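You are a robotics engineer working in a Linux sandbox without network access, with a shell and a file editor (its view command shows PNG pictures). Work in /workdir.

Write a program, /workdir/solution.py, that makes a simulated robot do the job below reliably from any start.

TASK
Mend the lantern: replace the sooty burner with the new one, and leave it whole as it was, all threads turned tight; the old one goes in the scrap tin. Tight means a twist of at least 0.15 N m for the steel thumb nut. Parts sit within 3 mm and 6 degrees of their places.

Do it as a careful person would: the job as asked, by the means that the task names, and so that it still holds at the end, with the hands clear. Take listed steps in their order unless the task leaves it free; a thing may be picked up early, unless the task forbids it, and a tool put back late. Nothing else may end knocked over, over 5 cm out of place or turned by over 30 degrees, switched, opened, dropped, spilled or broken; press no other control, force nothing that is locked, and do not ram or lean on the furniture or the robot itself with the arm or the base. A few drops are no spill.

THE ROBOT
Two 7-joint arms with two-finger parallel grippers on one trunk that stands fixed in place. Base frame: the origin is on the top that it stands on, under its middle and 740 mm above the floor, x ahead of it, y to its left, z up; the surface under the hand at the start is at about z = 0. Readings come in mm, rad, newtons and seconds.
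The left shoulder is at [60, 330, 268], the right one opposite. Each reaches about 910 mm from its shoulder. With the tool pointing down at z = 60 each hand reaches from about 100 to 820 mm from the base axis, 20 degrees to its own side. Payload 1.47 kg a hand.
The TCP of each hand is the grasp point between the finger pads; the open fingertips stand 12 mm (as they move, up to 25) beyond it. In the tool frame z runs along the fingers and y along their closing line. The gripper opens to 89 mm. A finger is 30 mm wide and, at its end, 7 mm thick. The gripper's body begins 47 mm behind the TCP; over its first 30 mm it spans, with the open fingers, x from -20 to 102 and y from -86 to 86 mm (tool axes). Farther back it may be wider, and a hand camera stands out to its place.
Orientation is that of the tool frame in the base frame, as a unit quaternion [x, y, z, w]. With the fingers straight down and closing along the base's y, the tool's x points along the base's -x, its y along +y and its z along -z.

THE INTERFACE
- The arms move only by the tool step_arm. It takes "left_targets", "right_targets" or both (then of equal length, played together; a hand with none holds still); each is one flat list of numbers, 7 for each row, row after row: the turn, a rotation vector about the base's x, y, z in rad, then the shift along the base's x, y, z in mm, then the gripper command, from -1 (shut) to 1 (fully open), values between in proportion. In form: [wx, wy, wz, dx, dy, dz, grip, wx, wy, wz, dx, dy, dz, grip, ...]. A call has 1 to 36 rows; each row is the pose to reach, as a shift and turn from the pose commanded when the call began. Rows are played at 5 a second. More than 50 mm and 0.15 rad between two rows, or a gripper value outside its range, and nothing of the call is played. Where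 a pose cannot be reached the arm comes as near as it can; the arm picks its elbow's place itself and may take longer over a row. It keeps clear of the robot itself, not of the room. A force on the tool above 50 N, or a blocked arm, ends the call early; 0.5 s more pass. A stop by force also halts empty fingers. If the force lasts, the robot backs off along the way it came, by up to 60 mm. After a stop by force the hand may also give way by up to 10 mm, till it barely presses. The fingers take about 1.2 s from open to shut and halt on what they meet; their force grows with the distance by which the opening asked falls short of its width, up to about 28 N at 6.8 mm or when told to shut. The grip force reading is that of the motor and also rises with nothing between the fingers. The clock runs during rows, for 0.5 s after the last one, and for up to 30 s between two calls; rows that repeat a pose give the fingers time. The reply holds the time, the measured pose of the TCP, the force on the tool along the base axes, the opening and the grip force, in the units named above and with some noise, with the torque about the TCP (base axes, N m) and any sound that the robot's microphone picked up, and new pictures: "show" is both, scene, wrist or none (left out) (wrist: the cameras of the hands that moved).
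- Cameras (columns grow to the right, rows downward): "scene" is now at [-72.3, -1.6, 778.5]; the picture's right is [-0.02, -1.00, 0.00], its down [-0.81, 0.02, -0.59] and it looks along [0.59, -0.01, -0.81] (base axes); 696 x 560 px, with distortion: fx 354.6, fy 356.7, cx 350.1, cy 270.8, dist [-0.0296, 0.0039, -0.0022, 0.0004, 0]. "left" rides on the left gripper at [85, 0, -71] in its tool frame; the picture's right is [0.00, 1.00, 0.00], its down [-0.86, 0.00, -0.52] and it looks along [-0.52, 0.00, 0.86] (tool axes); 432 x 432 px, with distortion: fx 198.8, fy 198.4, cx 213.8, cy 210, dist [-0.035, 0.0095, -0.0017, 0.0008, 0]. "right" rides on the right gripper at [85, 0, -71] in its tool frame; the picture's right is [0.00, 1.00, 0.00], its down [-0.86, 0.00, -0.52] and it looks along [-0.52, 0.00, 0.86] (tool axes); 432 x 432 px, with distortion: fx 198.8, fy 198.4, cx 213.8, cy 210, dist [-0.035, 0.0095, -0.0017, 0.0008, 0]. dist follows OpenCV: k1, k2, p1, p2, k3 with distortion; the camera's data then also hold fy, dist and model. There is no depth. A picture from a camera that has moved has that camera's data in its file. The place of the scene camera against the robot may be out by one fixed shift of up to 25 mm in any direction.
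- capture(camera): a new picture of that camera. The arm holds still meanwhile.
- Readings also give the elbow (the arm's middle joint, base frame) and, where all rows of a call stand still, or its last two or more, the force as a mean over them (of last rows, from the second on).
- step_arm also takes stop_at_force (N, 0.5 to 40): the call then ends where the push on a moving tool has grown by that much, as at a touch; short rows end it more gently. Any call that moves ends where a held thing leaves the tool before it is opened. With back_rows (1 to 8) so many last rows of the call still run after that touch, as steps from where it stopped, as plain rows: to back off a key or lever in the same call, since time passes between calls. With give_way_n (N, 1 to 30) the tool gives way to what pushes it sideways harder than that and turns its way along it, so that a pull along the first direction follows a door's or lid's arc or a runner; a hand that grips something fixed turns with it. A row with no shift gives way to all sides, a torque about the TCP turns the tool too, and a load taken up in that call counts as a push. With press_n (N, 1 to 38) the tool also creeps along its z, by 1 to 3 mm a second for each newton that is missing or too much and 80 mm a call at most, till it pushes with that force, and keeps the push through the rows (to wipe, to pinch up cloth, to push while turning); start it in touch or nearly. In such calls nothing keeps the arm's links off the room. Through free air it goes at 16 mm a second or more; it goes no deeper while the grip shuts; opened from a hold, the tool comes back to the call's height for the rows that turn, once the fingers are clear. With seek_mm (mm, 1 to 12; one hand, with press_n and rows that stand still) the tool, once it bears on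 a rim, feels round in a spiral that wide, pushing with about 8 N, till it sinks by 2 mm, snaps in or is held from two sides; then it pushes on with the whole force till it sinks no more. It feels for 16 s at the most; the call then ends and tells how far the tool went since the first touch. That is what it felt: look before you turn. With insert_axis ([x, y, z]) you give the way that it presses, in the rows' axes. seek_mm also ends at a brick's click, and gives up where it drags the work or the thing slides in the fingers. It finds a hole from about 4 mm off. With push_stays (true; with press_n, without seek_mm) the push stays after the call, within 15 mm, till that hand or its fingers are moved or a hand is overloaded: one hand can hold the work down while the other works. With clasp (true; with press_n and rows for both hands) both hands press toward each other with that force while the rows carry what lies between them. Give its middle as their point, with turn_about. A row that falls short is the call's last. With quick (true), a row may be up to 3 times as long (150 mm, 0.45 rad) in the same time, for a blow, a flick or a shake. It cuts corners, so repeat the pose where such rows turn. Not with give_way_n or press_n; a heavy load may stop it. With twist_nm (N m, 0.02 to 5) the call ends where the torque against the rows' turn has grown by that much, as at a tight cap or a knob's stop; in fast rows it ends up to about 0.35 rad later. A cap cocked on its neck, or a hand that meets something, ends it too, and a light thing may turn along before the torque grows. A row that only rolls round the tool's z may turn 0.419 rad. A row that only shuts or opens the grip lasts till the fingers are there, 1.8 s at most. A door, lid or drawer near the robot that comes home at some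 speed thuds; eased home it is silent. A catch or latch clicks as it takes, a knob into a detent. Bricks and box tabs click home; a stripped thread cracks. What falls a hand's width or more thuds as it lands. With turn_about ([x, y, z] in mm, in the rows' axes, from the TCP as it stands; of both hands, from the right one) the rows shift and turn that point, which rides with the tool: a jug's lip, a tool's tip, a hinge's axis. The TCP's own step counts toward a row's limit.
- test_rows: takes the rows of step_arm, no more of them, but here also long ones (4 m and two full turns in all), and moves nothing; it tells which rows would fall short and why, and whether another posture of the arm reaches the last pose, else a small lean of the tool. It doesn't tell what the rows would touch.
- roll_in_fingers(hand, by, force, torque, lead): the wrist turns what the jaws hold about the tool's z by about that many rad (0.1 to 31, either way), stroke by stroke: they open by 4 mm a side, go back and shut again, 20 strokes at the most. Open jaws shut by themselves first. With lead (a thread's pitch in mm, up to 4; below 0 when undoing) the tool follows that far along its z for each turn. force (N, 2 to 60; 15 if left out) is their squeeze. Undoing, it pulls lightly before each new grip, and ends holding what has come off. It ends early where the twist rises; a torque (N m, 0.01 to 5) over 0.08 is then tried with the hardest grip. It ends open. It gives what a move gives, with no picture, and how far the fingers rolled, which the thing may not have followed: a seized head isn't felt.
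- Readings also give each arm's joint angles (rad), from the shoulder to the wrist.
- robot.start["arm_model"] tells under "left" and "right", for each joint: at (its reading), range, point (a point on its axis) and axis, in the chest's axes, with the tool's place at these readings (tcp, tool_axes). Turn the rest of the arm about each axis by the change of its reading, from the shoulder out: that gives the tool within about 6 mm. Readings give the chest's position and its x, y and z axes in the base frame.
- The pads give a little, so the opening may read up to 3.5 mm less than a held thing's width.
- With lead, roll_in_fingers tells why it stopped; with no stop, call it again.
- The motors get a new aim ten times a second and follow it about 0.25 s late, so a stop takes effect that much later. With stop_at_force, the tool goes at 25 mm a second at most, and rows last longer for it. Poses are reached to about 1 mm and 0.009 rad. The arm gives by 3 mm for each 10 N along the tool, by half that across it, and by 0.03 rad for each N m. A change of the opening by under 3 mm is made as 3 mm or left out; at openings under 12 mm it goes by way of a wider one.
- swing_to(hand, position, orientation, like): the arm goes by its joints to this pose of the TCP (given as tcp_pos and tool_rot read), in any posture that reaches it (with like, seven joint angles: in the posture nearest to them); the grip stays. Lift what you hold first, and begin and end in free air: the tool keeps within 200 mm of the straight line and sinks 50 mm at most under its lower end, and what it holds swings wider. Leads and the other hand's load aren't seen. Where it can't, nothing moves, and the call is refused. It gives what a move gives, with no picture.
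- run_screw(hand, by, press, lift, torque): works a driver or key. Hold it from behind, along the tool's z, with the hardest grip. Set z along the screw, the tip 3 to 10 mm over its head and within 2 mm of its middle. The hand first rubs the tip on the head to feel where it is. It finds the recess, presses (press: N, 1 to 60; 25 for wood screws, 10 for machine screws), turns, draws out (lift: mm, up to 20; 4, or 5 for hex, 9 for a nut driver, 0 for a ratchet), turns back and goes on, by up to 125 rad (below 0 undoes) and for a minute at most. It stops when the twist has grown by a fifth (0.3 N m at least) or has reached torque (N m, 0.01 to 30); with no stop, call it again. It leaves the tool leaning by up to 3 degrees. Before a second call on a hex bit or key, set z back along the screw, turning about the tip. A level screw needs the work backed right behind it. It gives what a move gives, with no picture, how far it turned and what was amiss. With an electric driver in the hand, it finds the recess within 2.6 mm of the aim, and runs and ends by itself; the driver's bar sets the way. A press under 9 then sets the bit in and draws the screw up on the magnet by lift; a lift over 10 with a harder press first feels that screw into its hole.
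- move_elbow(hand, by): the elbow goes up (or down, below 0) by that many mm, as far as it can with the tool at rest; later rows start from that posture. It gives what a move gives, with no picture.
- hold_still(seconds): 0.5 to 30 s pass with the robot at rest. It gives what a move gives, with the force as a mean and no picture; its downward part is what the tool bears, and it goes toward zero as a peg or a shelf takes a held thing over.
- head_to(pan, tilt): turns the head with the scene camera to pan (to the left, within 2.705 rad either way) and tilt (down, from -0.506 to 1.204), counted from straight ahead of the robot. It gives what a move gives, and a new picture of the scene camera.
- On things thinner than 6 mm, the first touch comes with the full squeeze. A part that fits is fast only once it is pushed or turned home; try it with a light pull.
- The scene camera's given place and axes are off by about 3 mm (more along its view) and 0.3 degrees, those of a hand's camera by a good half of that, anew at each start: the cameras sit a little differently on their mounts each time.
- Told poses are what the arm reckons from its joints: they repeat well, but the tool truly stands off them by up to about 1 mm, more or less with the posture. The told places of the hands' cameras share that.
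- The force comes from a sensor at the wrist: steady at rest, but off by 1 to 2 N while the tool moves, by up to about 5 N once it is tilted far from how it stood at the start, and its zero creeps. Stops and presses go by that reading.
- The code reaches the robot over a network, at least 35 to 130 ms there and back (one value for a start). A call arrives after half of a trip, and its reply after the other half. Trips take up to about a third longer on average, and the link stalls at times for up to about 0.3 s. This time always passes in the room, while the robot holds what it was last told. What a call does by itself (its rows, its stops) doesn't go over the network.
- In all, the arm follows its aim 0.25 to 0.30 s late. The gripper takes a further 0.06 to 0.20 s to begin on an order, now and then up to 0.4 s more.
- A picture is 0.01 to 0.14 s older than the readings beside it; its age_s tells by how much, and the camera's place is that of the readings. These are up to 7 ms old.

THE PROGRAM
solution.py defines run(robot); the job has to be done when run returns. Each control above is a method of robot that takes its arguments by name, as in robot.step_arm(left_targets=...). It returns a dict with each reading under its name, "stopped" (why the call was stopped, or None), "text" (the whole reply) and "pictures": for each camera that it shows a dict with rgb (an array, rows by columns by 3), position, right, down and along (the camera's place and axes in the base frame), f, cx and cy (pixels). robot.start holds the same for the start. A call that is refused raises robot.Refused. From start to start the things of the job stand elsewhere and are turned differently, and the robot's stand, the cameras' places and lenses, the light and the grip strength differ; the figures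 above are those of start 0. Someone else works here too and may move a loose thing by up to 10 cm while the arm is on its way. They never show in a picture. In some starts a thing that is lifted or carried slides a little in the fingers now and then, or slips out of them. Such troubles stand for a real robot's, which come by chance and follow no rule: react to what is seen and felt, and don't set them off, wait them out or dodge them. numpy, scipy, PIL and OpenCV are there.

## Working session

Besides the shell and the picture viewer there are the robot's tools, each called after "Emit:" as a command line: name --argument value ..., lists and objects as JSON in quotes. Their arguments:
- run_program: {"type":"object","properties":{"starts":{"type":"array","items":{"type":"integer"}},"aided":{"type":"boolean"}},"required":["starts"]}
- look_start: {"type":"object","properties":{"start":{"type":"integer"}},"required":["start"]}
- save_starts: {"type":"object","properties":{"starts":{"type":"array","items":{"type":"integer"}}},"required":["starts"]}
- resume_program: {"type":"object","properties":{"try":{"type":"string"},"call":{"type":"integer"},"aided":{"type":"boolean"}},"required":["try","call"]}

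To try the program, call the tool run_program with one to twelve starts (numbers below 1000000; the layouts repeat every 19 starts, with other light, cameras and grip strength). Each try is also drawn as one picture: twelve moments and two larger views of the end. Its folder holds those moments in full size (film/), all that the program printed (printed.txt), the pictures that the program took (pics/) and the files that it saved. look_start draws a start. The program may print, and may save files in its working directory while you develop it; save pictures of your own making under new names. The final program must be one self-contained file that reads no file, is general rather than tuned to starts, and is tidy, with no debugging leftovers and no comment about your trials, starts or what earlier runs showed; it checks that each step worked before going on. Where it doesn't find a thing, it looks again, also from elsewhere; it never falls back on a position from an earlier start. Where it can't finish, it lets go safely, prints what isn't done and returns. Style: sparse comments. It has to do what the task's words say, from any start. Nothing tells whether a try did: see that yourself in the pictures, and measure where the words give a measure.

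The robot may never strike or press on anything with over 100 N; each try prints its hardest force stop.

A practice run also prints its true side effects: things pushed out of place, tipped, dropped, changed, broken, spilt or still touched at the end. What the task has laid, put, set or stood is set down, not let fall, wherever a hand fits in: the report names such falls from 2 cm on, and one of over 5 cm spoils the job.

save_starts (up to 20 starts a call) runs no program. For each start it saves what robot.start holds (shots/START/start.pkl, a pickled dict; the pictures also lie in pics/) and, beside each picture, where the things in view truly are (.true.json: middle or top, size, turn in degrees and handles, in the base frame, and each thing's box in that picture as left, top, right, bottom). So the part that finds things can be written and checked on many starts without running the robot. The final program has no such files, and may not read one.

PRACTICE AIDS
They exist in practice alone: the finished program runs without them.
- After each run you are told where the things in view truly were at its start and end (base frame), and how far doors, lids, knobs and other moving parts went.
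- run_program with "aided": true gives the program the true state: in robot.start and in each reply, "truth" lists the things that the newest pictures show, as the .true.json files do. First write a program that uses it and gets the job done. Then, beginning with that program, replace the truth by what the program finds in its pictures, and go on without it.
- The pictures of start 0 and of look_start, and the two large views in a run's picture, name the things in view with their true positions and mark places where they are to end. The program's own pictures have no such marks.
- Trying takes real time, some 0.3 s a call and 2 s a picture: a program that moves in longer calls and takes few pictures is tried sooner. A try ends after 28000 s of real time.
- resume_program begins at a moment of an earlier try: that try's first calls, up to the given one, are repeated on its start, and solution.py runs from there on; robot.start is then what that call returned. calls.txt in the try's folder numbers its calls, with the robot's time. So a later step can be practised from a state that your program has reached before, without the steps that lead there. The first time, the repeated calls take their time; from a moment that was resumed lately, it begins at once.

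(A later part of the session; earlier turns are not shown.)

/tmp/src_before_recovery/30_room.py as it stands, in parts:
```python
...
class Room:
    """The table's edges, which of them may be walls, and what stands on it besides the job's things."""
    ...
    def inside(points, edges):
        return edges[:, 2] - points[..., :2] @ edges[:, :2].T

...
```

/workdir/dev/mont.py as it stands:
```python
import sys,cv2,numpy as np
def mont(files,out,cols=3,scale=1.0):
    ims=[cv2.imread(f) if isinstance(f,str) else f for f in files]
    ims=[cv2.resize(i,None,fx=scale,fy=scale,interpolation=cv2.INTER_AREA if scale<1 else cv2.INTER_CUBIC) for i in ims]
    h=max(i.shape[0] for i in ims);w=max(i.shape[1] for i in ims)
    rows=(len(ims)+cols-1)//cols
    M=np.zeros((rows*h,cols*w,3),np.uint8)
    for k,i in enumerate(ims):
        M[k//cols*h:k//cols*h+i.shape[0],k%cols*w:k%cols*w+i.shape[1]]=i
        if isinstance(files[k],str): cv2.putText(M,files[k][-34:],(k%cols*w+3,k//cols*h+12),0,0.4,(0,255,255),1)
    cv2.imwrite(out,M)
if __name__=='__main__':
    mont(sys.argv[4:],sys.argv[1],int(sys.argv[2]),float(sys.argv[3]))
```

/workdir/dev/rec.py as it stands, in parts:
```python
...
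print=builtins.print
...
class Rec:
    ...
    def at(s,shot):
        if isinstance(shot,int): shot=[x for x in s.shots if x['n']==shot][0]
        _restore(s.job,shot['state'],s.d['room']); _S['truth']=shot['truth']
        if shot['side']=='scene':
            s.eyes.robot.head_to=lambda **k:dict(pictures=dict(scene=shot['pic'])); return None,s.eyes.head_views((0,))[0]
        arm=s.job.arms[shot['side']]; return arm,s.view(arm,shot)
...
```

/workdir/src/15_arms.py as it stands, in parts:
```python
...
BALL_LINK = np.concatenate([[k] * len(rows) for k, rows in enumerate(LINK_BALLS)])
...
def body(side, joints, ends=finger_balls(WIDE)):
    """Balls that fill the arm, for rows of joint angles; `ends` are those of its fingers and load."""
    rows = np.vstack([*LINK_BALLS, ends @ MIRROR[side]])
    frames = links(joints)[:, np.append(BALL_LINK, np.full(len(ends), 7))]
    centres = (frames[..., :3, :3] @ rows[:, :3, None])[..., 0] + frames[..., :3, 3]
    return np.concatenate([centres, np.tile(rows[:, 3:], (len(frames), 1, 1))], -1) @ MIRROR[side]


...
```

Emit:
run_program --starts '[243,244,246,228,231,239,245,242,236,237,230,235]' --aided true

```text
start 243: the program ran to its end; ended at 57 s after 29 calls; force stops 0; side effects: none; picture: runs/029_start243/film.png
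truly, at the start (base frame, mm): lantern base middle [345.0, -16.0, 84.0], turned 65.0 degrees; new burner middle [100.0, -71.0, 21.0], turned -100.0 degrees; lantern globe middle [345.0, -16.0, 100.0], turned 65.0 degrees; lantern hood middle [345.0, -16.0, 178.0], turned 65.0 degrees; steel thumb nut middle [323.0, -63.0, 163.0], turned 65.0 degrees; steel thumb nut middle [367.0, 32.0, 163.0], turned 65.0 degrees; sooty burner middle [350.0, -18.0, 57.0], turned 65.0 degrees; lan scrap top [160.0, 56.0, 4.0], turned 125.0 degrees; lantern leaflet middle [336.0, -479.0, 133.0], turned 115.0 degrees; scrap tin middle [160.0, 56.0, 14.0], turned 125.0 degrees
truly, at the end (base frame, mm): lantern base middle [345.0, -16.0, 84.0], turned 65.0 degrees; new burner middle [100.0, -71.0, 21.0], turned -100.0 degrees; lantern globe middle [345.0, -16.0, 100.0], turned 65.0 degrees; lantern hood middle [345.0, -16.0, 178.0], turned 65.0 degrees; steel thumb nut middle [323.0, -63.0, 163.0], turned 65.0 degrees; steel thumb nut middle [367.0, 32.0, 163.0], turned 65.0 degrees; sooty burner middle [350.0, -18.0, 57.0], turned 65.0 degrees; lan scrap top [160.0, 56.0, 4.0], turned 125.0 degrees; scrap tin middle [160.0, 56.0, 14.0], turned 125.0 degrees
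[12] While trying to find the lantern, the new burner and the scrap tin: there is no free way for the right arm
[12] While trying to find the lantern, the new burner and the scrap tin: there is no free way for the right arm
[24] While trying to find the lantern, the new burner and the scrap tin: stopped (right hand): the arm was blocked; the commanded pose is now the measured one
[25] While trying to find the lantern, the new burner and the scrap tin: stopped (right hand): the arm was blocked (upper arm on something outside); the commanded pose is now the measured one
[26] While trying to find the lantern, the new burner and the scrap tin: stopped (right hand): the arm was blocked; the commanded pose is now the measured one
[27] While trying to find the lantern, the new burner and the scrap tin: stopped (right hand): the arm was blocked (upper arm on something outside); the commanded pose is now the measured one
[28] While trying to find the lantern, the new burner and the scrap tin: stopped (right hand): the arm was blocked (upper arm on something outside); the commanded pose is now the measured one
[29] While trying to let go safely: stopped (right hand): the arm was blocked; the commanded pose is now the measured one
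[29] Not done: find the lantern, the new burner and the scrap tin; bring the lantern within easy reach; take off the first thumb nut; take off the second thumb nut; take off the hood; take off the globe; put the sooty burner in the scrap tin; fit the new burner; fit the globe; fit the hood; fit the first thumb nut; fit the second thumb nut; stand the lantern where it stood; move the hands clear

start 244: the program ran to its end; ended at 2742 s after 1066 calls; force stops 0; side effects: none; picture: runs/029_start244/film.png
truly, at the start (base frame, mm): lantern base middle [595.0, 88.0, 84.0], turned 173.0 degrees; new burner middle [389.0, 54.0, 21.0], turned -162.0 degrees; lantern globe middle [595.0, 88.0, 100.0], turned 173.0 degrees; lantern hood middle [595.0, 88.0, 178.0], turned 173.0 degrees; steel thumb nut middle [647.0, 82.0, 163.0], turned 173.0 degrees; steel thumb nut middle [543.0, 93.0, 163.0], turned 173.0 degrees; sooty burner middle [596.0, 94.0, 57.0], turned 173.0 degrees; lan scrap top [359.0, -103.0, 4.0], turned -172.0 degrees; scrap tin middle [359.0, -103.0, 14.0], turned -172.0 degrees
truly, at the end (base frame, mm): lantern base middle [594.0, 88.0, 84.0], turned 175.0 degrees; new burner middle [389.0, 54.0, 21.0], turned -162.0 degrees; lantern globe middle [241.0, 90.0, 50.0], turned 175.0 degrees; lantern hood middle [345.0, 229.0, 34.0], turned 175.0 degrees; steel thumb nut middle [661.0, 230.0, 8.0], turned -166.0 degrees; steel thumb nut middle [521.0, 230.0, 8.0], turned -164.0 degrees; sooty burner middle [629.0, -46.0, 21.0], turned 145.0 degrees; lan scrap top [359.0, -103.0, 4.0], turned -172.0 degrees; lantern leaflet middle [741.0, -277.0, 133.0], turned 173.0 degrees; scrap tin middle [359.0, -103.0,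 14.0], turned -172.0 degrees
[272] While trying to put the sooty burner in the scrap tin: the scrap tin is not where it was
[335] While trying to put the sooty burner in the scrap tin: the left hand met something
[342] While trying to put the sooty burner in the scrap tin: the left hand met something
[524] While trying to put the sooty burner in the scrap tin: neither hand can move the sooty burner
[704] While trying to put the sooty burner in the scrap tin: neither hand can move the sooty burner
[884] While trying to put the sooty burner in the scrap tin: neither hand can move the sooty burner
[1064] While trying to put the sooty burner in the scrap tin: neither hand can move the sooty burner
[1066] Not done: put the sooty burner in the scrap tin; fit the new burner; fit the globe; fit the hood; fit the first thumb nut; fit the second thumb nut; stand the lantern where it stood; move the hands clear

start 246: the program ran to its end; ended at 1059 s after 603 calls; force stops 0; side effects: none; picture: runs/029_start246/film.png
truly, at the start (base frame, mm): lantern base middle [234.0, 222.0, 84.0], turned -56.0 degrees; new burner middle [219.0, -9.0, 21.0], turned -150.0 degrees; lantern globe middle [234.0, 222.0, 100.0], turned -56.0 degrees; lantern hood middle [234.0, 222.0, 178.0], turned -56.0 degrees; steel thumb nut middle [205.0, 265.0, 163.0], turned -56.0 degrees; steel thumb nut middle [264.0, 179.0, 163.0], turned -56.0 degrees; sooty burner middle [229.0, 218.0, 57.0], turned -56.0 degrees; lan scrap top [335.0, -222.0, 4.0], turned -101.0 degrees; lantern leaflet middle [561.0, 251.0, 133.0], turned -102.0 degrees
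truly, at the end (base frame, mm): lantern base middle [235.0, 223.0, 84.0], turned -56.0 degrees; new burner middle [231.0, 219.0, 57.0], turned -49.0 degrees; lantern globe middle [235.0, 223.0, 100.0], turned -50.0 degrees; lantern hood middle [235.0, 224.0, 178.0], turned -56.0 degrees; steel thumb nut middle [206.0, 266.0, 163.0], turned -47.0 degrees; steel thumb nut middle [264.0, 180.0, 163.0], turned -46.0 degrees; sooty burner middle [335.0, -221.0, 25.0], turned -146.0 degrees; lan scrap top [335.0, -222.0, 4.0], turned -101.0 degrees; lantern leaflet middle [561.0, 251.0, 133.0], turned -102.0 degrees
[603] The lantern is mended.

start 228: the program ran to its end; ended at 973 s after 524 calls; force stops 0; side effects: none; picture: runs/029_start228/film.png
truly, at the start (base frame, mm): lantern base middle [647.0, 75.0, 84.0], turned -151.0 degrees; new burner middle [400.0, -20.0, 21.0], turned 110.0 degrees; lantern globe middle [647.0, 75.0, 100.0], turned -151.0 degrees; lantern hood middle [647.0, 75.0, 178.0], turned -151.0 degrees; steel thumb nut middle [693.0, 100.0, 163.0], turned -151.0 degrees; steel thumb nut middle [602.0, 50.0, 163.0], turned -151.0 degrees; sooty burner middle [644.0, 80.0, 57.0], turned -151.0 degrees; lan scrap top [268.0, 45.0, 4.0], turned -172.0 degrees; scrap tin middle [268.0, 45.0, 14.0], turned -172.0 degrees
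truly, at the end (base frame, mm): lantern base middle [647.0, 73.0, 84.0], turned -152.0 degrees; new burner middle [644.0, 79.0, 57.0], turned -149.0 degrees; lantern globe middle [648.0, 74.0, 100.0], turned -149.0 degrees; lantern hood middle [647.0, 74.0, 178.0], turned -152.0 degrees; steel thumb nut middle [693.0, 98.0, 163.0], turned -142.0 degrees; steel thumb nut middle [601.0, 49.0, 163.0], turned -141.0 degrees; sooty burner middle [270.0, 45.0, 25.0], turned 97.0 degrees; lan scrap top [268.0, 45.0, 4.0], turned -172.0 degrees
[524] The lantern is mended.

start 231: the program ran to its end; ended at 1036 s after 570 calls; force stops 0; side effects: none; picture: runs/029_start231/film.png
truly, at the start (base frame, mm): lantern base middle [38.0, 187.0, 84.0], turned -101.0 degrees; new burner middle [212.0, 52.0, 21.0], turned 144.0 degrees; lantern globe middle [38.0, 187.0, 100.0], turned -101.0 degrees; lantern hood middle [38.0, 187.0, 178.0], turned -101.0 degrees; steel thumb nut middle [48.0, 238.0, 163.0], turned -101.0 degrees; steel thumb nut middle [28.0, 136.0, 163.0], turned -101.0 degrees; sooty burner middle [32.0, 189.0, 57.0], turned -101.0 degrees; lan scrap top [83.0, -143.0, 4.0], turned -105.0 degrees; lantern leaflet middle [350.0, 487.0, 133.0], turned -88.0 degrees
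truly, at the end (base frame, mm): lantern base middle [35.0, 178.0, 84.0], turned -100.0 degrees; new burner middle [28.0, 179.0, 57.0], turned -99.0 degrees; lantern globe middle [33.0, 179.0, 100.0], turned -99.0 degrees; lantern hood middle [34.0, 179.0, 178.0], turned -100.0 degrees; steel thumb nut middle [43.0, 230.0, 163.0], turned -88.0 degrees; steel thumb nut middle [26.0, 127.0, 163.0], turned -89.0 degrees; sooty burner middle [83.0, -142.0, 25.0], turned 165.0 degrees; lan scrap top [83.0, -143.0, 4.0], turned -105.0 degrees; lantern leaflet middle [350.0, 487.0, 133.0], turned -88.0 degrees
[315] While trying to fit the globe: the globe is not where it was
[570] The lantern is mended.

start 239: the program ran to its end; ended at 993 s after 543 calls; force stops 0; side effects: none; picture: runs/029_start239/film.png
truly, at the start (base frame, mm): lantern base middle [194.0, -78.0, 84.0], turned 58.0 degrees; new burner middle [-88.0, -97.0, 21.0], turned -164.0 degrees; lantern globe middle [194.0, -78.0, 100.0], turned 58.0 degrees; lantern hood middle [194.0, -78.0, 178.0], turned 58.0 degrees; steel thumb nut middle [167.0, -122.0, 163.0], turned 58.0 degrees; steel thumb nut middle [222.0, -34.0, 163.0], turned 58.0 degrees; sooty burner middle [200.0, -81.0, 57.0], turned 58.0 degrees; lan scrap top [89.0, 82.0, 4.0], turned 124.0 degrees
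truly, at the end (base frame, mm): lantern base middle [194.0, -79.0, 84.0], turned 59.0 degrees; new burner middle [199.0, -82.0, 57.0], turned 59.0 degrees; lantern globe middle [194.0, -79.0, 100.0], turned 59.0 degrees; lantern hood middle [194.0, -80.0, 178.0], turned 58.0 degrees; steel thumb nut middle [167.0, -123.0, 163.0], turned 69.0 degrees; steel thumb nut middle [221.0, -35.0, 163.0], turned 70.0 degrees; sooty burner middle [89.0, 80.0, 25.0], turned 125.0 degrees; lan scrap top [89.0, 82.0, 4.0], turned 124.0 degrees
[543] The lantern is mended.

start 245: the program ran to its end; ended at 1001 s after 542 calls; force stops 0; side effects: none; picture: runs/029_start245/film.png
truly, at the start (base frame, mm): lantern base middle [506.0, -82.0, 84.0], turned 179.0 degrees; new burner middle [489.0, 98.0, 21.0], turned -136.0 degrees; lantern globe middle [506.0, -82.0, 100.0], turned 179.0 degrees; lantern hood middle [506.0, -82.0, 178.0], turned 179.0 degrees; steel thumb nut middle [558.0, -83.0, 163.0], turned 179.0 degrees; steel thumb nut middle [454.0, -81.0, 163.0], turned 179.0 degrees; sooty burner middle [506.0, -75.0, 57.0], turned 179.0 degrees; lan scrap top [300.0, 37.0, 4.0], turned -158.0 degrees; scrap tin middle [300.0, 37.0, 14.0], turned -158.0 degrees
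truly, at the end (base frame, mm): lantern base middle [505.0, -82.0, 84.0], turned -180.0 degrees; new burner middle [505.0, -76.0, 57.0], turned -178.0 degrees; lantern globe middle [505.0, -83.0, 100.0], turned -180.0 degrees; lantern hood middle [506.0, -83.0, 178.0], turned -180.0 degrees; steel thumb nut middle [557.0, -82.0, 163.0], turned -169.0 degrees; steel thumb nut middle [453.0, -82.0, 163.0], turned -122.0 degrees; sooty burner middle [300.0, 37.0, 25.0], turned 113.0 degrees; lan scrap top [300.0, 37.0, 4.0], turned -158.0 degrees
[274] While trying to fit the new burner: the fingers did not close on the new burner
[542] The lantern is mended.

start 242: the program ran to its end; ended at 991 s after 539 calls; force stops 0; side effects: none; picture: runs/029_start242/film.png
truly, at the start (base frame, mm): lantern base middle [600.0, -11.0, 84.0], turned -166.0 degrees; new burner middle [400.0, 50.0, 21.0], turned 64.0 degrees; lantern globe middle [600.0, -11.0, 100.0], turned -166.0 degrees; lantern hood middle [600.0, -11.0, 178.0], turned -166.0 degrees; steel thumb nut middle [650.0, 2.0, 163.0], turned -166.0 degrees; steel thumb nut middle [550.0, -24.0, 163.0], turned -166.0 degrees; sooty burner middle [599.0, -5.0, 57.0], turned -166.0 degrees; lan scrap top [392.0, -108.0, 4.0], turned -177.0 degrees; scrap tin middle [392.0, -108.0, 14.0], turned -177.0 degrees
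truly, at the end (base frame, mm): lantern base middle [600.0, -11.0, 84.0], turned -166.0 degrees; new burner middle [598.0, -5.0, 57.0], turned -167.0 degrees; lantern globe middle [600.0, -11.0, 100.0], turned -166.0 degrees; lantern hood middle [600.0, -10.0, 178.0], turned -167.0 degrees; steel thumb nut middle [650.0, 1.0, 163.0], turned -155.0 degrees; steel thumb nut middle [549.0, -23.0, 163.0], turned -156.0 degrees; sooty burner middle [392.0, -107.0, 25.0], turned 139.0 degrees; lan scrap top [392.0, -108.0, 4.0], turned -177.0 degrees
[539] The lantern is mended.

start 236: the program ran to its end; ended at 1142 s after 638 calls; force stops 0; side effects: none; picture: runs/029_start236/film.png
truly, at the start (base frame, mm): lantern base middle [234.0, 402.0, 84.0], turned -111.0 degrees; new burner middle [222.0, 235.0, 21.0], turned -176.0 degrees; lantern globe middle [234.0, 402.0, 100.0], turned -111.0 degrees; lantern hood middle [234.0, 402.0, 178.0], turned -111.0 degrees; steel thumb nut middle [253.0, 450.0, 163.0], turned -111.0 degrees; steel thumb nut middle [215.0, 354.0, 163.0], turned -111.0 degrees; sooty burner middle [228.0, 404.0, 57.0], turned -111.0 degrees; lan scrap top [34.0, 141.0, 4.0], turned -146.0 degrees
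truly, at the end (base frame, mm): lantern base middle [233.0, 400.0, 84.0], turned -113.0 degrees; new burner middle [228.0, 403.0, 57.0], turned -111.0 degrees; lantern globe middle [233.0, 401.0, 100.0], turned -113.0 degrees; lantern hood middle [232.0, 401.0, 178.0], turned -113.0 degrees; steel thumb nut middle [253.0, 448.0, 163.0], turned -101.0 degrees; steel thumb nut middle [213.0, 353.0, 163.0], turned -168.0 degrees; sooty burner middle [35.0, 141.0, 25.0], turned 34.0 degrees; lan scrap top [34.0, 141.0, 4.0], turned -146.0 degrees; lantern leaflet middle [511.0, 419.0, 133.0], turned -87.0 degrees
[323] While trying to fit the new burner: the new burner slipped out of the fingers
[431] While trying to fit the first thumb nut: the first thumb nut slipped out of the fingers
[638] The lantern is mended.

start 237: the program ran to its end; ended at 999 s after 549 calls; force stops 0; side effects: none; picture: runs/029_start237/film.png
truly, at the start (base frame, mm): lantern base middle [250.0, 345.0, 84.0], turned -43.0 degrees; new burner middle [232.0, 142.0, 21.0], turned 87.0 degrees; lantern globe middle [250.0, 345.0, 100.0], turned -43.0 degrees; lantern hood middle [250.0, 345.0, 178.0], turned -43.0 degrees; steel thumb nut middle [212.0, 381.0, 163.0], turned -43.0 degrees; steel thumb nut middle [288.0, 310.0, 163.0], turned -43.0 degrees; sooty burner middle [245.0, 341.0, 57.0], turned -43.0 degrees; lan scrap top [157.0, -8.0, 4.0], turned -147.0 degrees; scrap tin middle [157.0, -8.0, 14.0], turned -147.0 degrees
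truly, at the end (base frame, mm): lantern base middle [249.0, 346.0, 84.0], turned -44.0 degrees; new burner middle [244.0, 342.0, 57.0], turned -44.0 degrees; lantern globe middle [249.0, 347.0, 100.0], turned -41.0 degrees; lantern hood middle [248.0, 346.0, 178.0], turned -44.0 degrees; steel thumb nut middle [211.0, 382.0, 163.0], turned -32.0 degrees; steel thumb nut middle [286.0, 310.0, 163.0], turned -34.0 degrees; sooty burner middle [157.0, -7.0, 25.0], turned -148.0 degrees; lan scrap top [157.0, -8.0, 4.0], turned -147.0 degrees; lantern leaflet middle [552.0, 357.0, 133.0], turned -94.0 degrees
[549] The lantern is mended.

start 230: the program ran to its end; ended at 1021 s after 529 calls; force stops 0; side effects: none; picture: runs/029_start230/film.png
truly, at the start (base frame, mm): lantern base middle [684.0, 32.0, 84.0], turned -131.0 degrees; new burner middle [445.0, -33.0, 21.0], turned -134.0 degrees; lantern globe middle [684.0, 32.0, 100.0], turned -131.0 degrees; lantern hood middle [684.0, 32.0, 178.0], turned -131.0 degrees; steel thumb nut middle [718.0, 72.0, 163.0], turned -131.0 degrees; steel thumb nut middle [650.0, -7.0, 163.0], turned -131.0 degrees; sooty burner middle [679.0, 36.0, 57.0], turned -131.0 degrees; lan scrap top [297.0, 103.0, 4.0], turned 149.0 degrees; scrap tin middle [297.0, 103.0, 14.0], turned 149.0 degrees
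truly, at the end (base frame, mm): lantern base middle [626.0, 55.0, 84.0], turned -130.0 degrees; new burner middle [621.0, 59.0, 57.0], turned -132.0 degrees; lantern globe middle [626.0, 55.0, 100.0], turned -130.0 degrees; lantern hood middle [523.0, -31.0, 23.0], turned -125.0 degrees; steel thumb nut middle [625.0, 231.0, 8.0], turned -108.0 degrees; steel thumb nut middle [486.0, 159.0, 8.0], turned -108.0 degrees; sooty burner middle [298.0, 106.0, 25.0], turned 149.0 degrees; lan scrap top [297.0, 103.0, 4.0], turned 149.0 degrees
[337] While trying to fit the hood: the hood slipped out of the fingers
[453] While trying to fit the hood: there is no free way for the left arm
[471] While trying to fit the hood: there is no free way for the left arm
[483] While trying to fit the hood: there is no free way for the left arm
[498] While trying to fit the hood: there is no free way for the right arm
[513] While trying to fit the hood: stopped (right hand): the arm was blocked (forearm on something outside); the commanded pose is now the measured one
[528] While trying to fit the hood: stopped (right hand): the arm was blocked; the commanded pose is now the measured one
[529] Not done: fit the hood; fit the first thumb nut; fit the second thumb nut; stand the lantern where it stood; move the hands clear

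start 235: the program ran to its end; ended at 1036 s after 565 calls; force stops 0; side effects: none; picture: runs/029_start235/film.png
truly, at the start (base frame, mm): lantern base middle [620.0, -7.0, 84.0], turned -158.0 degrees; new burner middle [569.0, 137.0, 21.0], turned 82.0 degrees; lantern globe middle [620.0, -7.0, 100.0], turned -158.0 degrees; lantern hood middle [620.0, -7.0, 178.0], turned -158.0 degrees; steel thumb nut middle [668.0, 13.0, 163.0], turned -158.0 degrees; steel thumb nut middle [572.0, -26.0, 163.0], turned -158.0 degrees; sooty burner middle [617.0, -1.0, 57.0], turned -158.0 degrees; lan scrap top [401.0, 13.0, 4.0], turned 12.0 degrees; scrap tin middle [401.0, 13.0, 14.0], turned 12.0 degrees
truly, at the end (base frame, mm): lantern base middle [623.0, -7.0, 84.0], turned -159.0 degrees; new burner middle [620.0, -2.0, 57.0], turned -158.0 degrees; lantern globe middle [623.0, -8.0, 100.0], turned -159.0 degrees; lantern hood middle [623.0, -7.0, 178.0], turned -159.0 degrees; steel thumb nut middle [671.0, 12.0, 163.0], turned -148.0 degrees; steel thumb nut middle [574.0, -26.0, 163.0], turned -12.0 degrees; sooty burner middle [401.0, 14.0, 25.0], turned -169.0 degrees; lan scrap top [401.0, 13.0, 4.0], turned 12.0 degrees; scrap tin middle [401.0, 13.0, 14.0], turned 12.0 degrees
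[565] The lantern is mended.
```

```bash
cd /workdir
cut -c1-260 runs/029_start243/log.txt; cat dev/rec.py
```

```text
STEP find the lantern, the new burner and the scrap tin call 0 t 0 cpu 1
1 head_to {'pan': 2.2, 'tilt': 0.95}
2 head_to {'pan': 1.1, 'tilt': 0.95}
3 head_to {'pan': 0.0, 'tilt': 0.95}
4 head_to {'pan': -1.1, 'tilt': 0.95}
5 head_to {'pan': -2.2, 'tilt': 0.95}
6 14.3 swing l like=[0.79, -0.11, 0.0, 1.7, 0.0, 1.55, 0.0] osition=[371.13, 18.87, 390.0] -> [371.0, 18.9, 389.9] y-45.0 F [-0.1, 0.1, 0.2] T -0.02 w 88.9 [0.817, -0.108, -0.03, 1.696, -0.002, 1.555, 0.0] 
7 17.4 swing r like=[0.51, -0.59, -0.21, 2.13, -0.11, 1.58, -1.21] osition=[358.19, -264.91, 376.95] -> [358.5, -265.4, 377.2] y88.8 F [0.0, 0.1, -0.3] T 0.0 w 88.9 [0.511, -0.59, -0.206, 2.133, -0.105, 1.58, -1.213] 
8 19.6 swing r like=[-0.04, -0.62, 0.0, 2.13, 0.0, 1.64, 0.0] osition=[343.52, -340.28, 390.0] -> [344.1, -340.4, 389.7] y-2.2 F [0.1, 0.2, -0.3] T 0.0 w 88.9 [-0.023, -0.623, -0.009, 2.128, -0.005, 1.637, 0.009] 
9 20.9 swing r like=[-0.52, -0.77, 0.0, 2.21, 0.0, 1.7, 0.0] osition=[267.85, -450.0, 390.0] -> [267.1, -450.0, 390.2] y-30.3 F [0.1, 0.3, -0.2] T 0.0 w 88.9 [-0.529, -0.77, 0.002, 2.208, 0.002, 1.702, 0.0] 
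10 head_to {'pan': -1.0, 'tilt': 0.95}
11 head_to {'pan': 0.0, 'tilt': 0.95}
12 head_to {'pan': 1.0, 'tilt': 0.95}
PRINT While trying to find the lantern, the new burner and the scrap tin: there is no free way for the right arm
PRINT While trying to find the lantern, the new burner and the scrap tin: there is no free way for the right arm
13 29.4 swing l like=[0.52, -0.51, 0.0, 2.05, 0.0, 1.6, 0.0] osition=[337.13, 170.0, 390.0] -> [336.7, 170.2, 389.9] y-30.3 F [-0.2, 0.0, 0.3] T 0.0 w 88.9 [0.506, -0.51, 0.012, 2.053, 0.007, 1.597, -0.01] 
14 31.0 swing r like=[0.21, -0.65, 0.0, 2.28, 0.0, 1.51, 0.21] osition=[341.13, -269.0, 343.11] -> [340.9, -268.9, 342.4] y0.0 F [0.2, 0.0, 0.1] T 0.0 w 88.9 [0.204, -0.648, 0.007, 2.281, 0.005, 1.51, 0.209] 
15 32.8 swing r like=[0.95, -0.53, 0.0, 2.35, 0.0, 1.32, 0.43] osition=[248.4, -65.0, 290.0] -> [248.0, -64.5, 289.8] y30.3 F [0.4, 0.2, -0.2] T 0.0 w 88.9 [0.923, -0.529, 0.026, 2.353, 0.014, 1.314, 0.415] 
16 33.5 step_ r targets=1 -> [248.4, -65.0, 289.9] y30.1 F [0.3, 0.3, -0.1] T 0.0 w 88.9  
17 capture {'camera': 'right'}
  FIND lantern True (344.5 -15.4 0.0 y64.7 t0.0) q0.92[-1.5, 1.1, 0.0] err(-0.5 0.6 0.0 y-0) truetilt 0
18 36.3 swing r like=[1.35, -0.31, 0.0, 2.18, 0.0, 1.27, 0.3] osition=[145.0, 47.68, 290.0] -> [144.4, 48.5, 289.6] y60.1 F [0.0, 0.1, 0.0] T 0.01 w 88.9 [1.3, -0.304, 0.045, 2.171, 0.012, 1.278, 0.29] 
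19 37.1 step_ r targets=1 -> [145.1, 47.8, 289.6] y60.1 F [0.0, 0.1, -0.3] T 0.0 w 88.9  
20 capture {'camera': 'right'}
  FIND scrap tin True (158.7 56.3 0.0 y124.7 t0.0) q0.86[-0.3, 0.3, 0.0] q0.06[-0.5, 0.4, -0.0] err(-1.3 0.3 0.0 y-0) truetilt None
21 40.1 swing r like=[1.5, -0.75, 0.0, 2.49, 0.0, 1.4, 1.5] osition=[80.0, -65.0, 290.0] -> [79.8, -65.5, 289.9] y-0.1 F [0.2, 0.7, -0.2] T 0.0 w 88.9 [1.452, -0.75, 0.03, 2.491, 0.023, 1.403, 1.473] 
22 40.9 step_ r targets=1 -> [80.0, -65.3, 290.0] y-0.0 F [0.2, 0.3, 0.0] T 0.0 w 88.9  
23 capture {'camera': 'right'}
  FIND new burner True (106.9 -70.5 -0.0 y-98.1 t0.0) q0.87[-0.1, -0.5, -0.0] err(1.0 1.6 -0.0 y2) truetilt 0
24 44.1 swing r like=[0.97, -0.7, 0.02, 2.24, 0.01, 1.6, 0.74] osition=[205.37, -105.44, 367.02] -> [117.5, -69.0, 311.5] y3.8 F [0.1, 0.3, -0.1] T 0.0 w 88.9 [1.309, -0.738, 0.028, 2.423, 0.024, 1.456, 1.26] stopped (right hand): the arm was blocked; the comm
   >> the right upper arm leant on something, up to 22 N
PRINT While trying to find the lantern, the new burner and the scrap tin: stopped (right hand): the arm was blocked; the commanded pose is now the measured one
25 46.5 swing r like=[0.42, -0.65, 0.0, 1.99, 0.0, 1.8, 0.0] osition=[294.05, -226.14, 440.0] -> [121.8, -69.6, 314.6] y4.7 F [0.1, 0.3, 0.0] T 0.0 w 88.9 [1.295, -0.733, 0.024, 2.41, 0.023, 1.464, 1.229] stopped (right hand): the arm was blocked (upper arm on
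   >> the right upper arm leant on something, up to 28 N
PRINT While trying to find the lantern, the new burner and the scrap tin: stopped (right hand): the arm was blocked (upper arm on something outside); the commanded pose is now the measured one
26 49.0 swing r like=[0.41, -0.65, 0.0, 1.99, 0.0, 1.8, 0.0] osition=[295.28, -228.21, 440.0] -> [129.3, -70.3, 319.9] y5.4 F [0.1, 0.2, -0.2] T 0.0 w 88.9 [1.279, -0.73, 0.017, 2.395, 0.017, 1.475, 1.196] stopped (right hand): the arm was blocked; the command
   >> the right upper arm leant on something, up to 29 N
PRINT While trying to find the lantern, the new burner and the scrap tin: stopped (right hand): the arm was blocked; the commanded pose is now the measured one
27 51.3 swing r like=[0.39, -0.65, 0.0, 1.99, 0.0, 1.8, 0.0] osition=[296.69, -231.56, 440.0] -> [138.6, -73.1, 324.0] y6.4 F [0.0, 0.4, -0.1] T 0.0 w 88.9 [1.248, -0.724, 0.012, 2.379, 0.017, 1.489, 1.145] stopped (right hand): the arm was blocked (upper arm 
   >> the right upper arm leant on something, up to 42 N
PRINT While trying to find the lantern, the new burner and the scrap tin: stopped (right hand): the arm was blocked (upper arm on something outside); the commanded pose is now the measured one
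28 54.2 swing r like=[0.59, -0.7, 0.01, 2.19, 0.01, 1.65, 0.57] osition=[276.72, -181.17, 383.22] -> [141.6, -73.9, 325.5] y6.7 F [-0.3, 0.4, -0.1] T 0.0 w 88.9 [1.342, -0.726, -0.059, 2.374, -0.031, 1.492, 1.183] stopped (right hand): the arm was blocked (upp
   >> the right upper arm leant on something, up to 33 N
PRINT While trying to find the lantern, the new burner and the scrap tin: stopped (right hand): the arm was blocked (upper arm on something outside); the commanded pose is now the measured one
29 56.7 swing r like=[0.63, -0.7, -0.03, 2.19, -0.02, 1.65, 0.59] osition=[279.12, -184.84, 384.28] -> [198.6, -101.1, 345.8] y4.6 F [0.1, 0.3, -0.3] T 0.0 w 88.9 [1.096, -0.716, -0.051, 2.309, -0.023, 1.55, 0.977] stopped (right hand): the arm was blocked; th
   >> the right upper arm leant on something, up to 39 N
PRINT While trying to let go safely: stopped (right hand): the arm was blocked; the commanded pose is now the measured one
PRINT Not done: find the lantern, the new burner and the scrap tin; bring the lantern within easy reach; take off the first thumb nut; take off the second thumb nut; take off the hood; take off the globe; put the sooty burner in the scrap tin; fit the new burn
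END t 56.7 cpu 16
# offline replay of recorded shots
import glob,sys,pickle,time,os,types
sys.path.insert(0,'/workdir/dev'); os.chdir('/tmp')
exec(compile(''.join(open(f).read() for f in sorted(glob.glob('/workdir/src/*.py')))+open('/workdir/dev/dbg.py').read().split("_refine=refine")[0],'ALL','exec'))
print=builtins.print
from mont import mont
np.set_printoptions(suppress=True,precision=2,linewidth=170)
src=open('/workdir/dev/lib.py').read(); exec(src[src.index('def overlay'):src.index('def fmt')])
class Rec:
    def __init__(s,run):
        s.name=run; s.d=pickle.load(open(f'/workdir/runs/{run}/rec.pkl','rb')); s.shots=s.d['shots']
        s.job=Job(types.SimpleNamespace(start=s.d['start'])); s.T=s.job.table; s.eyes=s.job.eyes
    def at(s,shot):
        if isinstance(shot,int): shot=[x for x in s.shots if x['n']==shot][0]
        _restore(s.job,shot['state'],s.d['room']); _S['truth']=shot['truth']
        if shot['side']=='scene':
            s.eyes.robot.head_to=lambda **k:dict(pictures=dict(scene=shot['pic'])); return None,s.eyes.head_views((0,))[0]
        arm=s.job.arms[shot['side']]; return arm,s.view(arm,shot)
    def view(s,arm,shot): return s.eyes.hand_view(arm,dict(pictures={arm.side:shot['pic']}))
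def true(thing,truth=None,near=None):
    near=thing.place if near is None else near
    c=[t for t in truth or _S['truth'] or [] if _KEY.get(thing.name,thing.name.replace('first ','').replace('second ','')) in t['name']]
    if not c: return None
    t=min(c,key=lambda t:norm(np.array(t.get('centre') or t['top'])-near[:3,3])); y=t['yaw']*DEG; p=np.array(t.get('centre') or t['top'])
    if 'burner' in t['name']: p[:2]+=6*np.array([-np.sin(y),np.cos(y)])
    return standing(*p[:2],t.get('foot_top_z',[0])[0],y)
```

View /workdir/runs/029_start243/film.png

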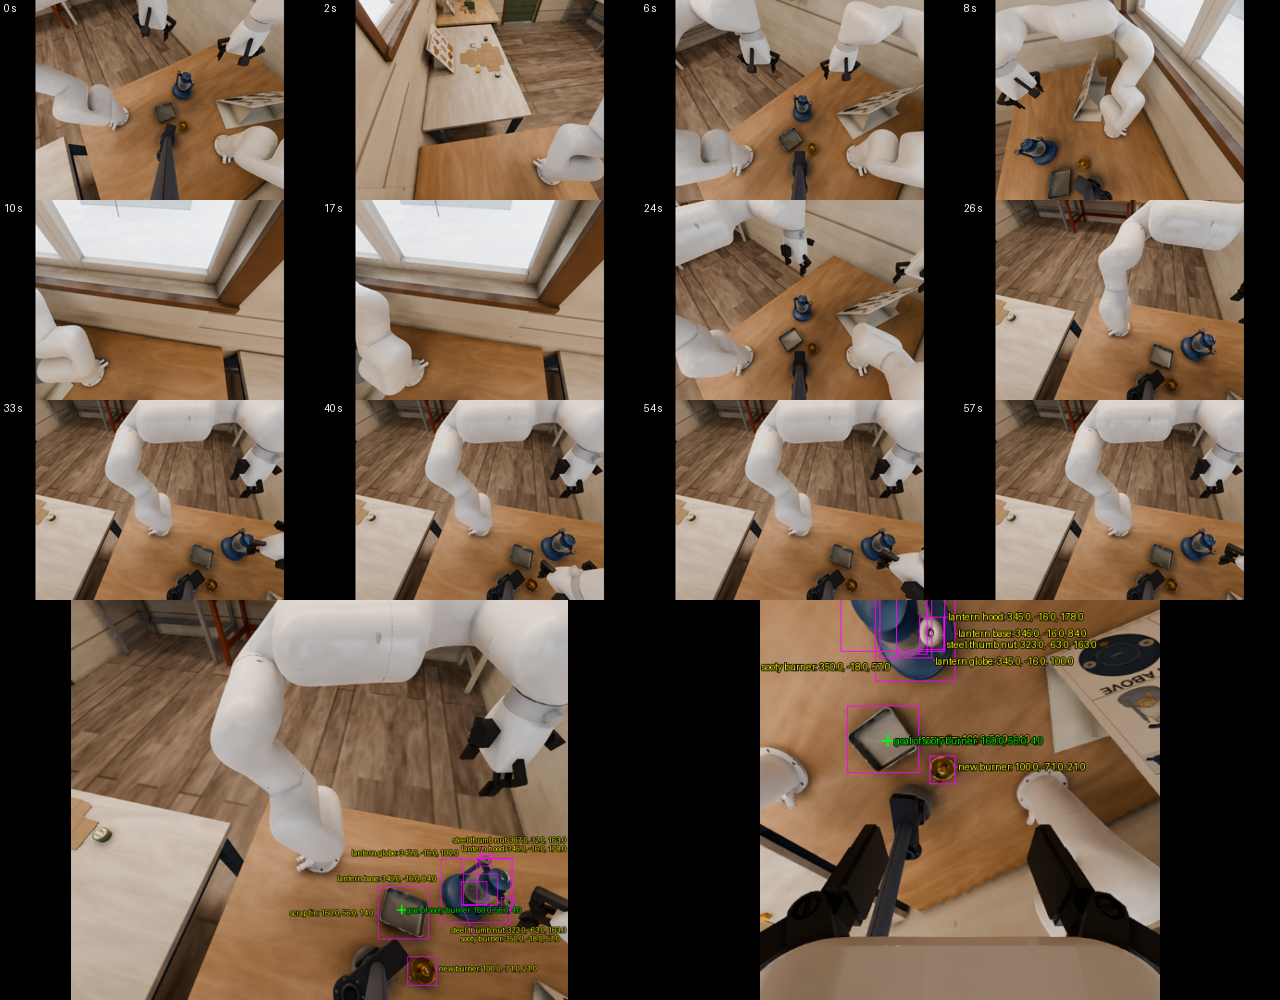

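```bash
cd /workdir/dev; cat > w1.py <<'E'
from rec import *
from rec import _restore
R=Rec('029_start243'); R.at(R.shots[-1]); room=R.T.room
print('edges',room.edges,'\nwalls',room.walls)
for q in ([-0.529, -0.77, 0.002, 2.208, 0.002, 1.702, 0.0],[0.511, -0.59, -0.206, 2.133, -0.105, 1.58, -1.213],[0.204, -0.648, 0.007, 2.281, 0.005, 1.51, 0.209],[0.923, -0.529, 0.026, 2.353, 0.014, 1.314, 0.415],[1.452, -0.75, 0.03, 2.491, 0.023, 1.403, 1.473],[1.309, -0.738, 0.028, 2.423, 0.024, 1.456, 1.26],[1.248, -0.724, 0.012, 2.379, 0.017, 1.489, 1.145],[1.096, -0.716, -0.051, 2.309, -0.023, 1.55, 0.977]):
    b=body('right',np.array(q))[0]; d=Room.inside(b,room.edges)-b[:,3:]
    k=np.unravel_index(d[sum(BALL_LINK<2):].argmin(),d[sum(BALL_LINK<2):].shape)
    print(np.round(q,2),d[sum(BALL_LINK<2):].min(0).round(),b[sum(BALL_LINK<2)+k[0]].round())
print('feet',Room.inside(np.array([[60,-330.],[60,330],[-160,0]]),room.edges))
sb=R.job.start_balls; print('start',(Room.inside(sb,room.edges)-sb[:,3:]).min(0))
E
python w1.py
```

```text
edges [[  0.72   0.69 480.  ]
 [ -0.69   0.72 440.  ]
 [ -0.72  -0.69 435.  ]
 [  0.69  -0.72 970.  ]] 
walls [[  0.72   0.69 480.  ]
 [ -0.69   0.72 440.  ]
 [ -0.72  -0.69 435.  ]
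 [  0.69  -0.72 970.  ]]
[-0.53 -0.77  0.    2.21  0.    1.7   0.  ] [522. 507. 114. 349.] [-106. -285.  515.   47.]
[ 0.51 -0.59 -0.21  2.13 -0.1   1.58 -1.21] [321. 583.  64. 467.] [ -25. -440.  535.   47.]
[ 0.2  -0.65  0.01  2.28  0.    1.51  0.21] [333. 572.  64. 454.] [ -63. -401.  533.   47.]
[ 0.92 -0.53  0.03  2.35  0.01  1.31  0.42] [234. 579.  88. 585.] [  -7. -418.  497.   52.]
[ 1.45 -0.75  0.03  2.49  0.02  1.4   1.47] [380. 479.  71. 509.] [  39. -490.  518.   52.]
[ 1.31 -0.74  0.03  2.42  0.02  1.46  1.26] [351. 505.  60. 526.] [  18. -483.  520.   52.]
[ 1.25 -0.72  0.01  2.38  0.02  1.49  1.14] [335. 521.  59. 533.] [  10. -477.  522.   52.]
[ 1.1  -0.72 -0.05  2.31 -0.02  1.55  0.98] [314. 584.  53. 549.] [  -8. -467.  523.   52.]
feet [[ 666.08  719.06  248.92  690.94]
 [ 207.6   244.3   707.4  1165.7 ]
 [ 595.09  328.85  319.91 1081.15]]
start [ 38.32  92.01  86.73 526.11]
```

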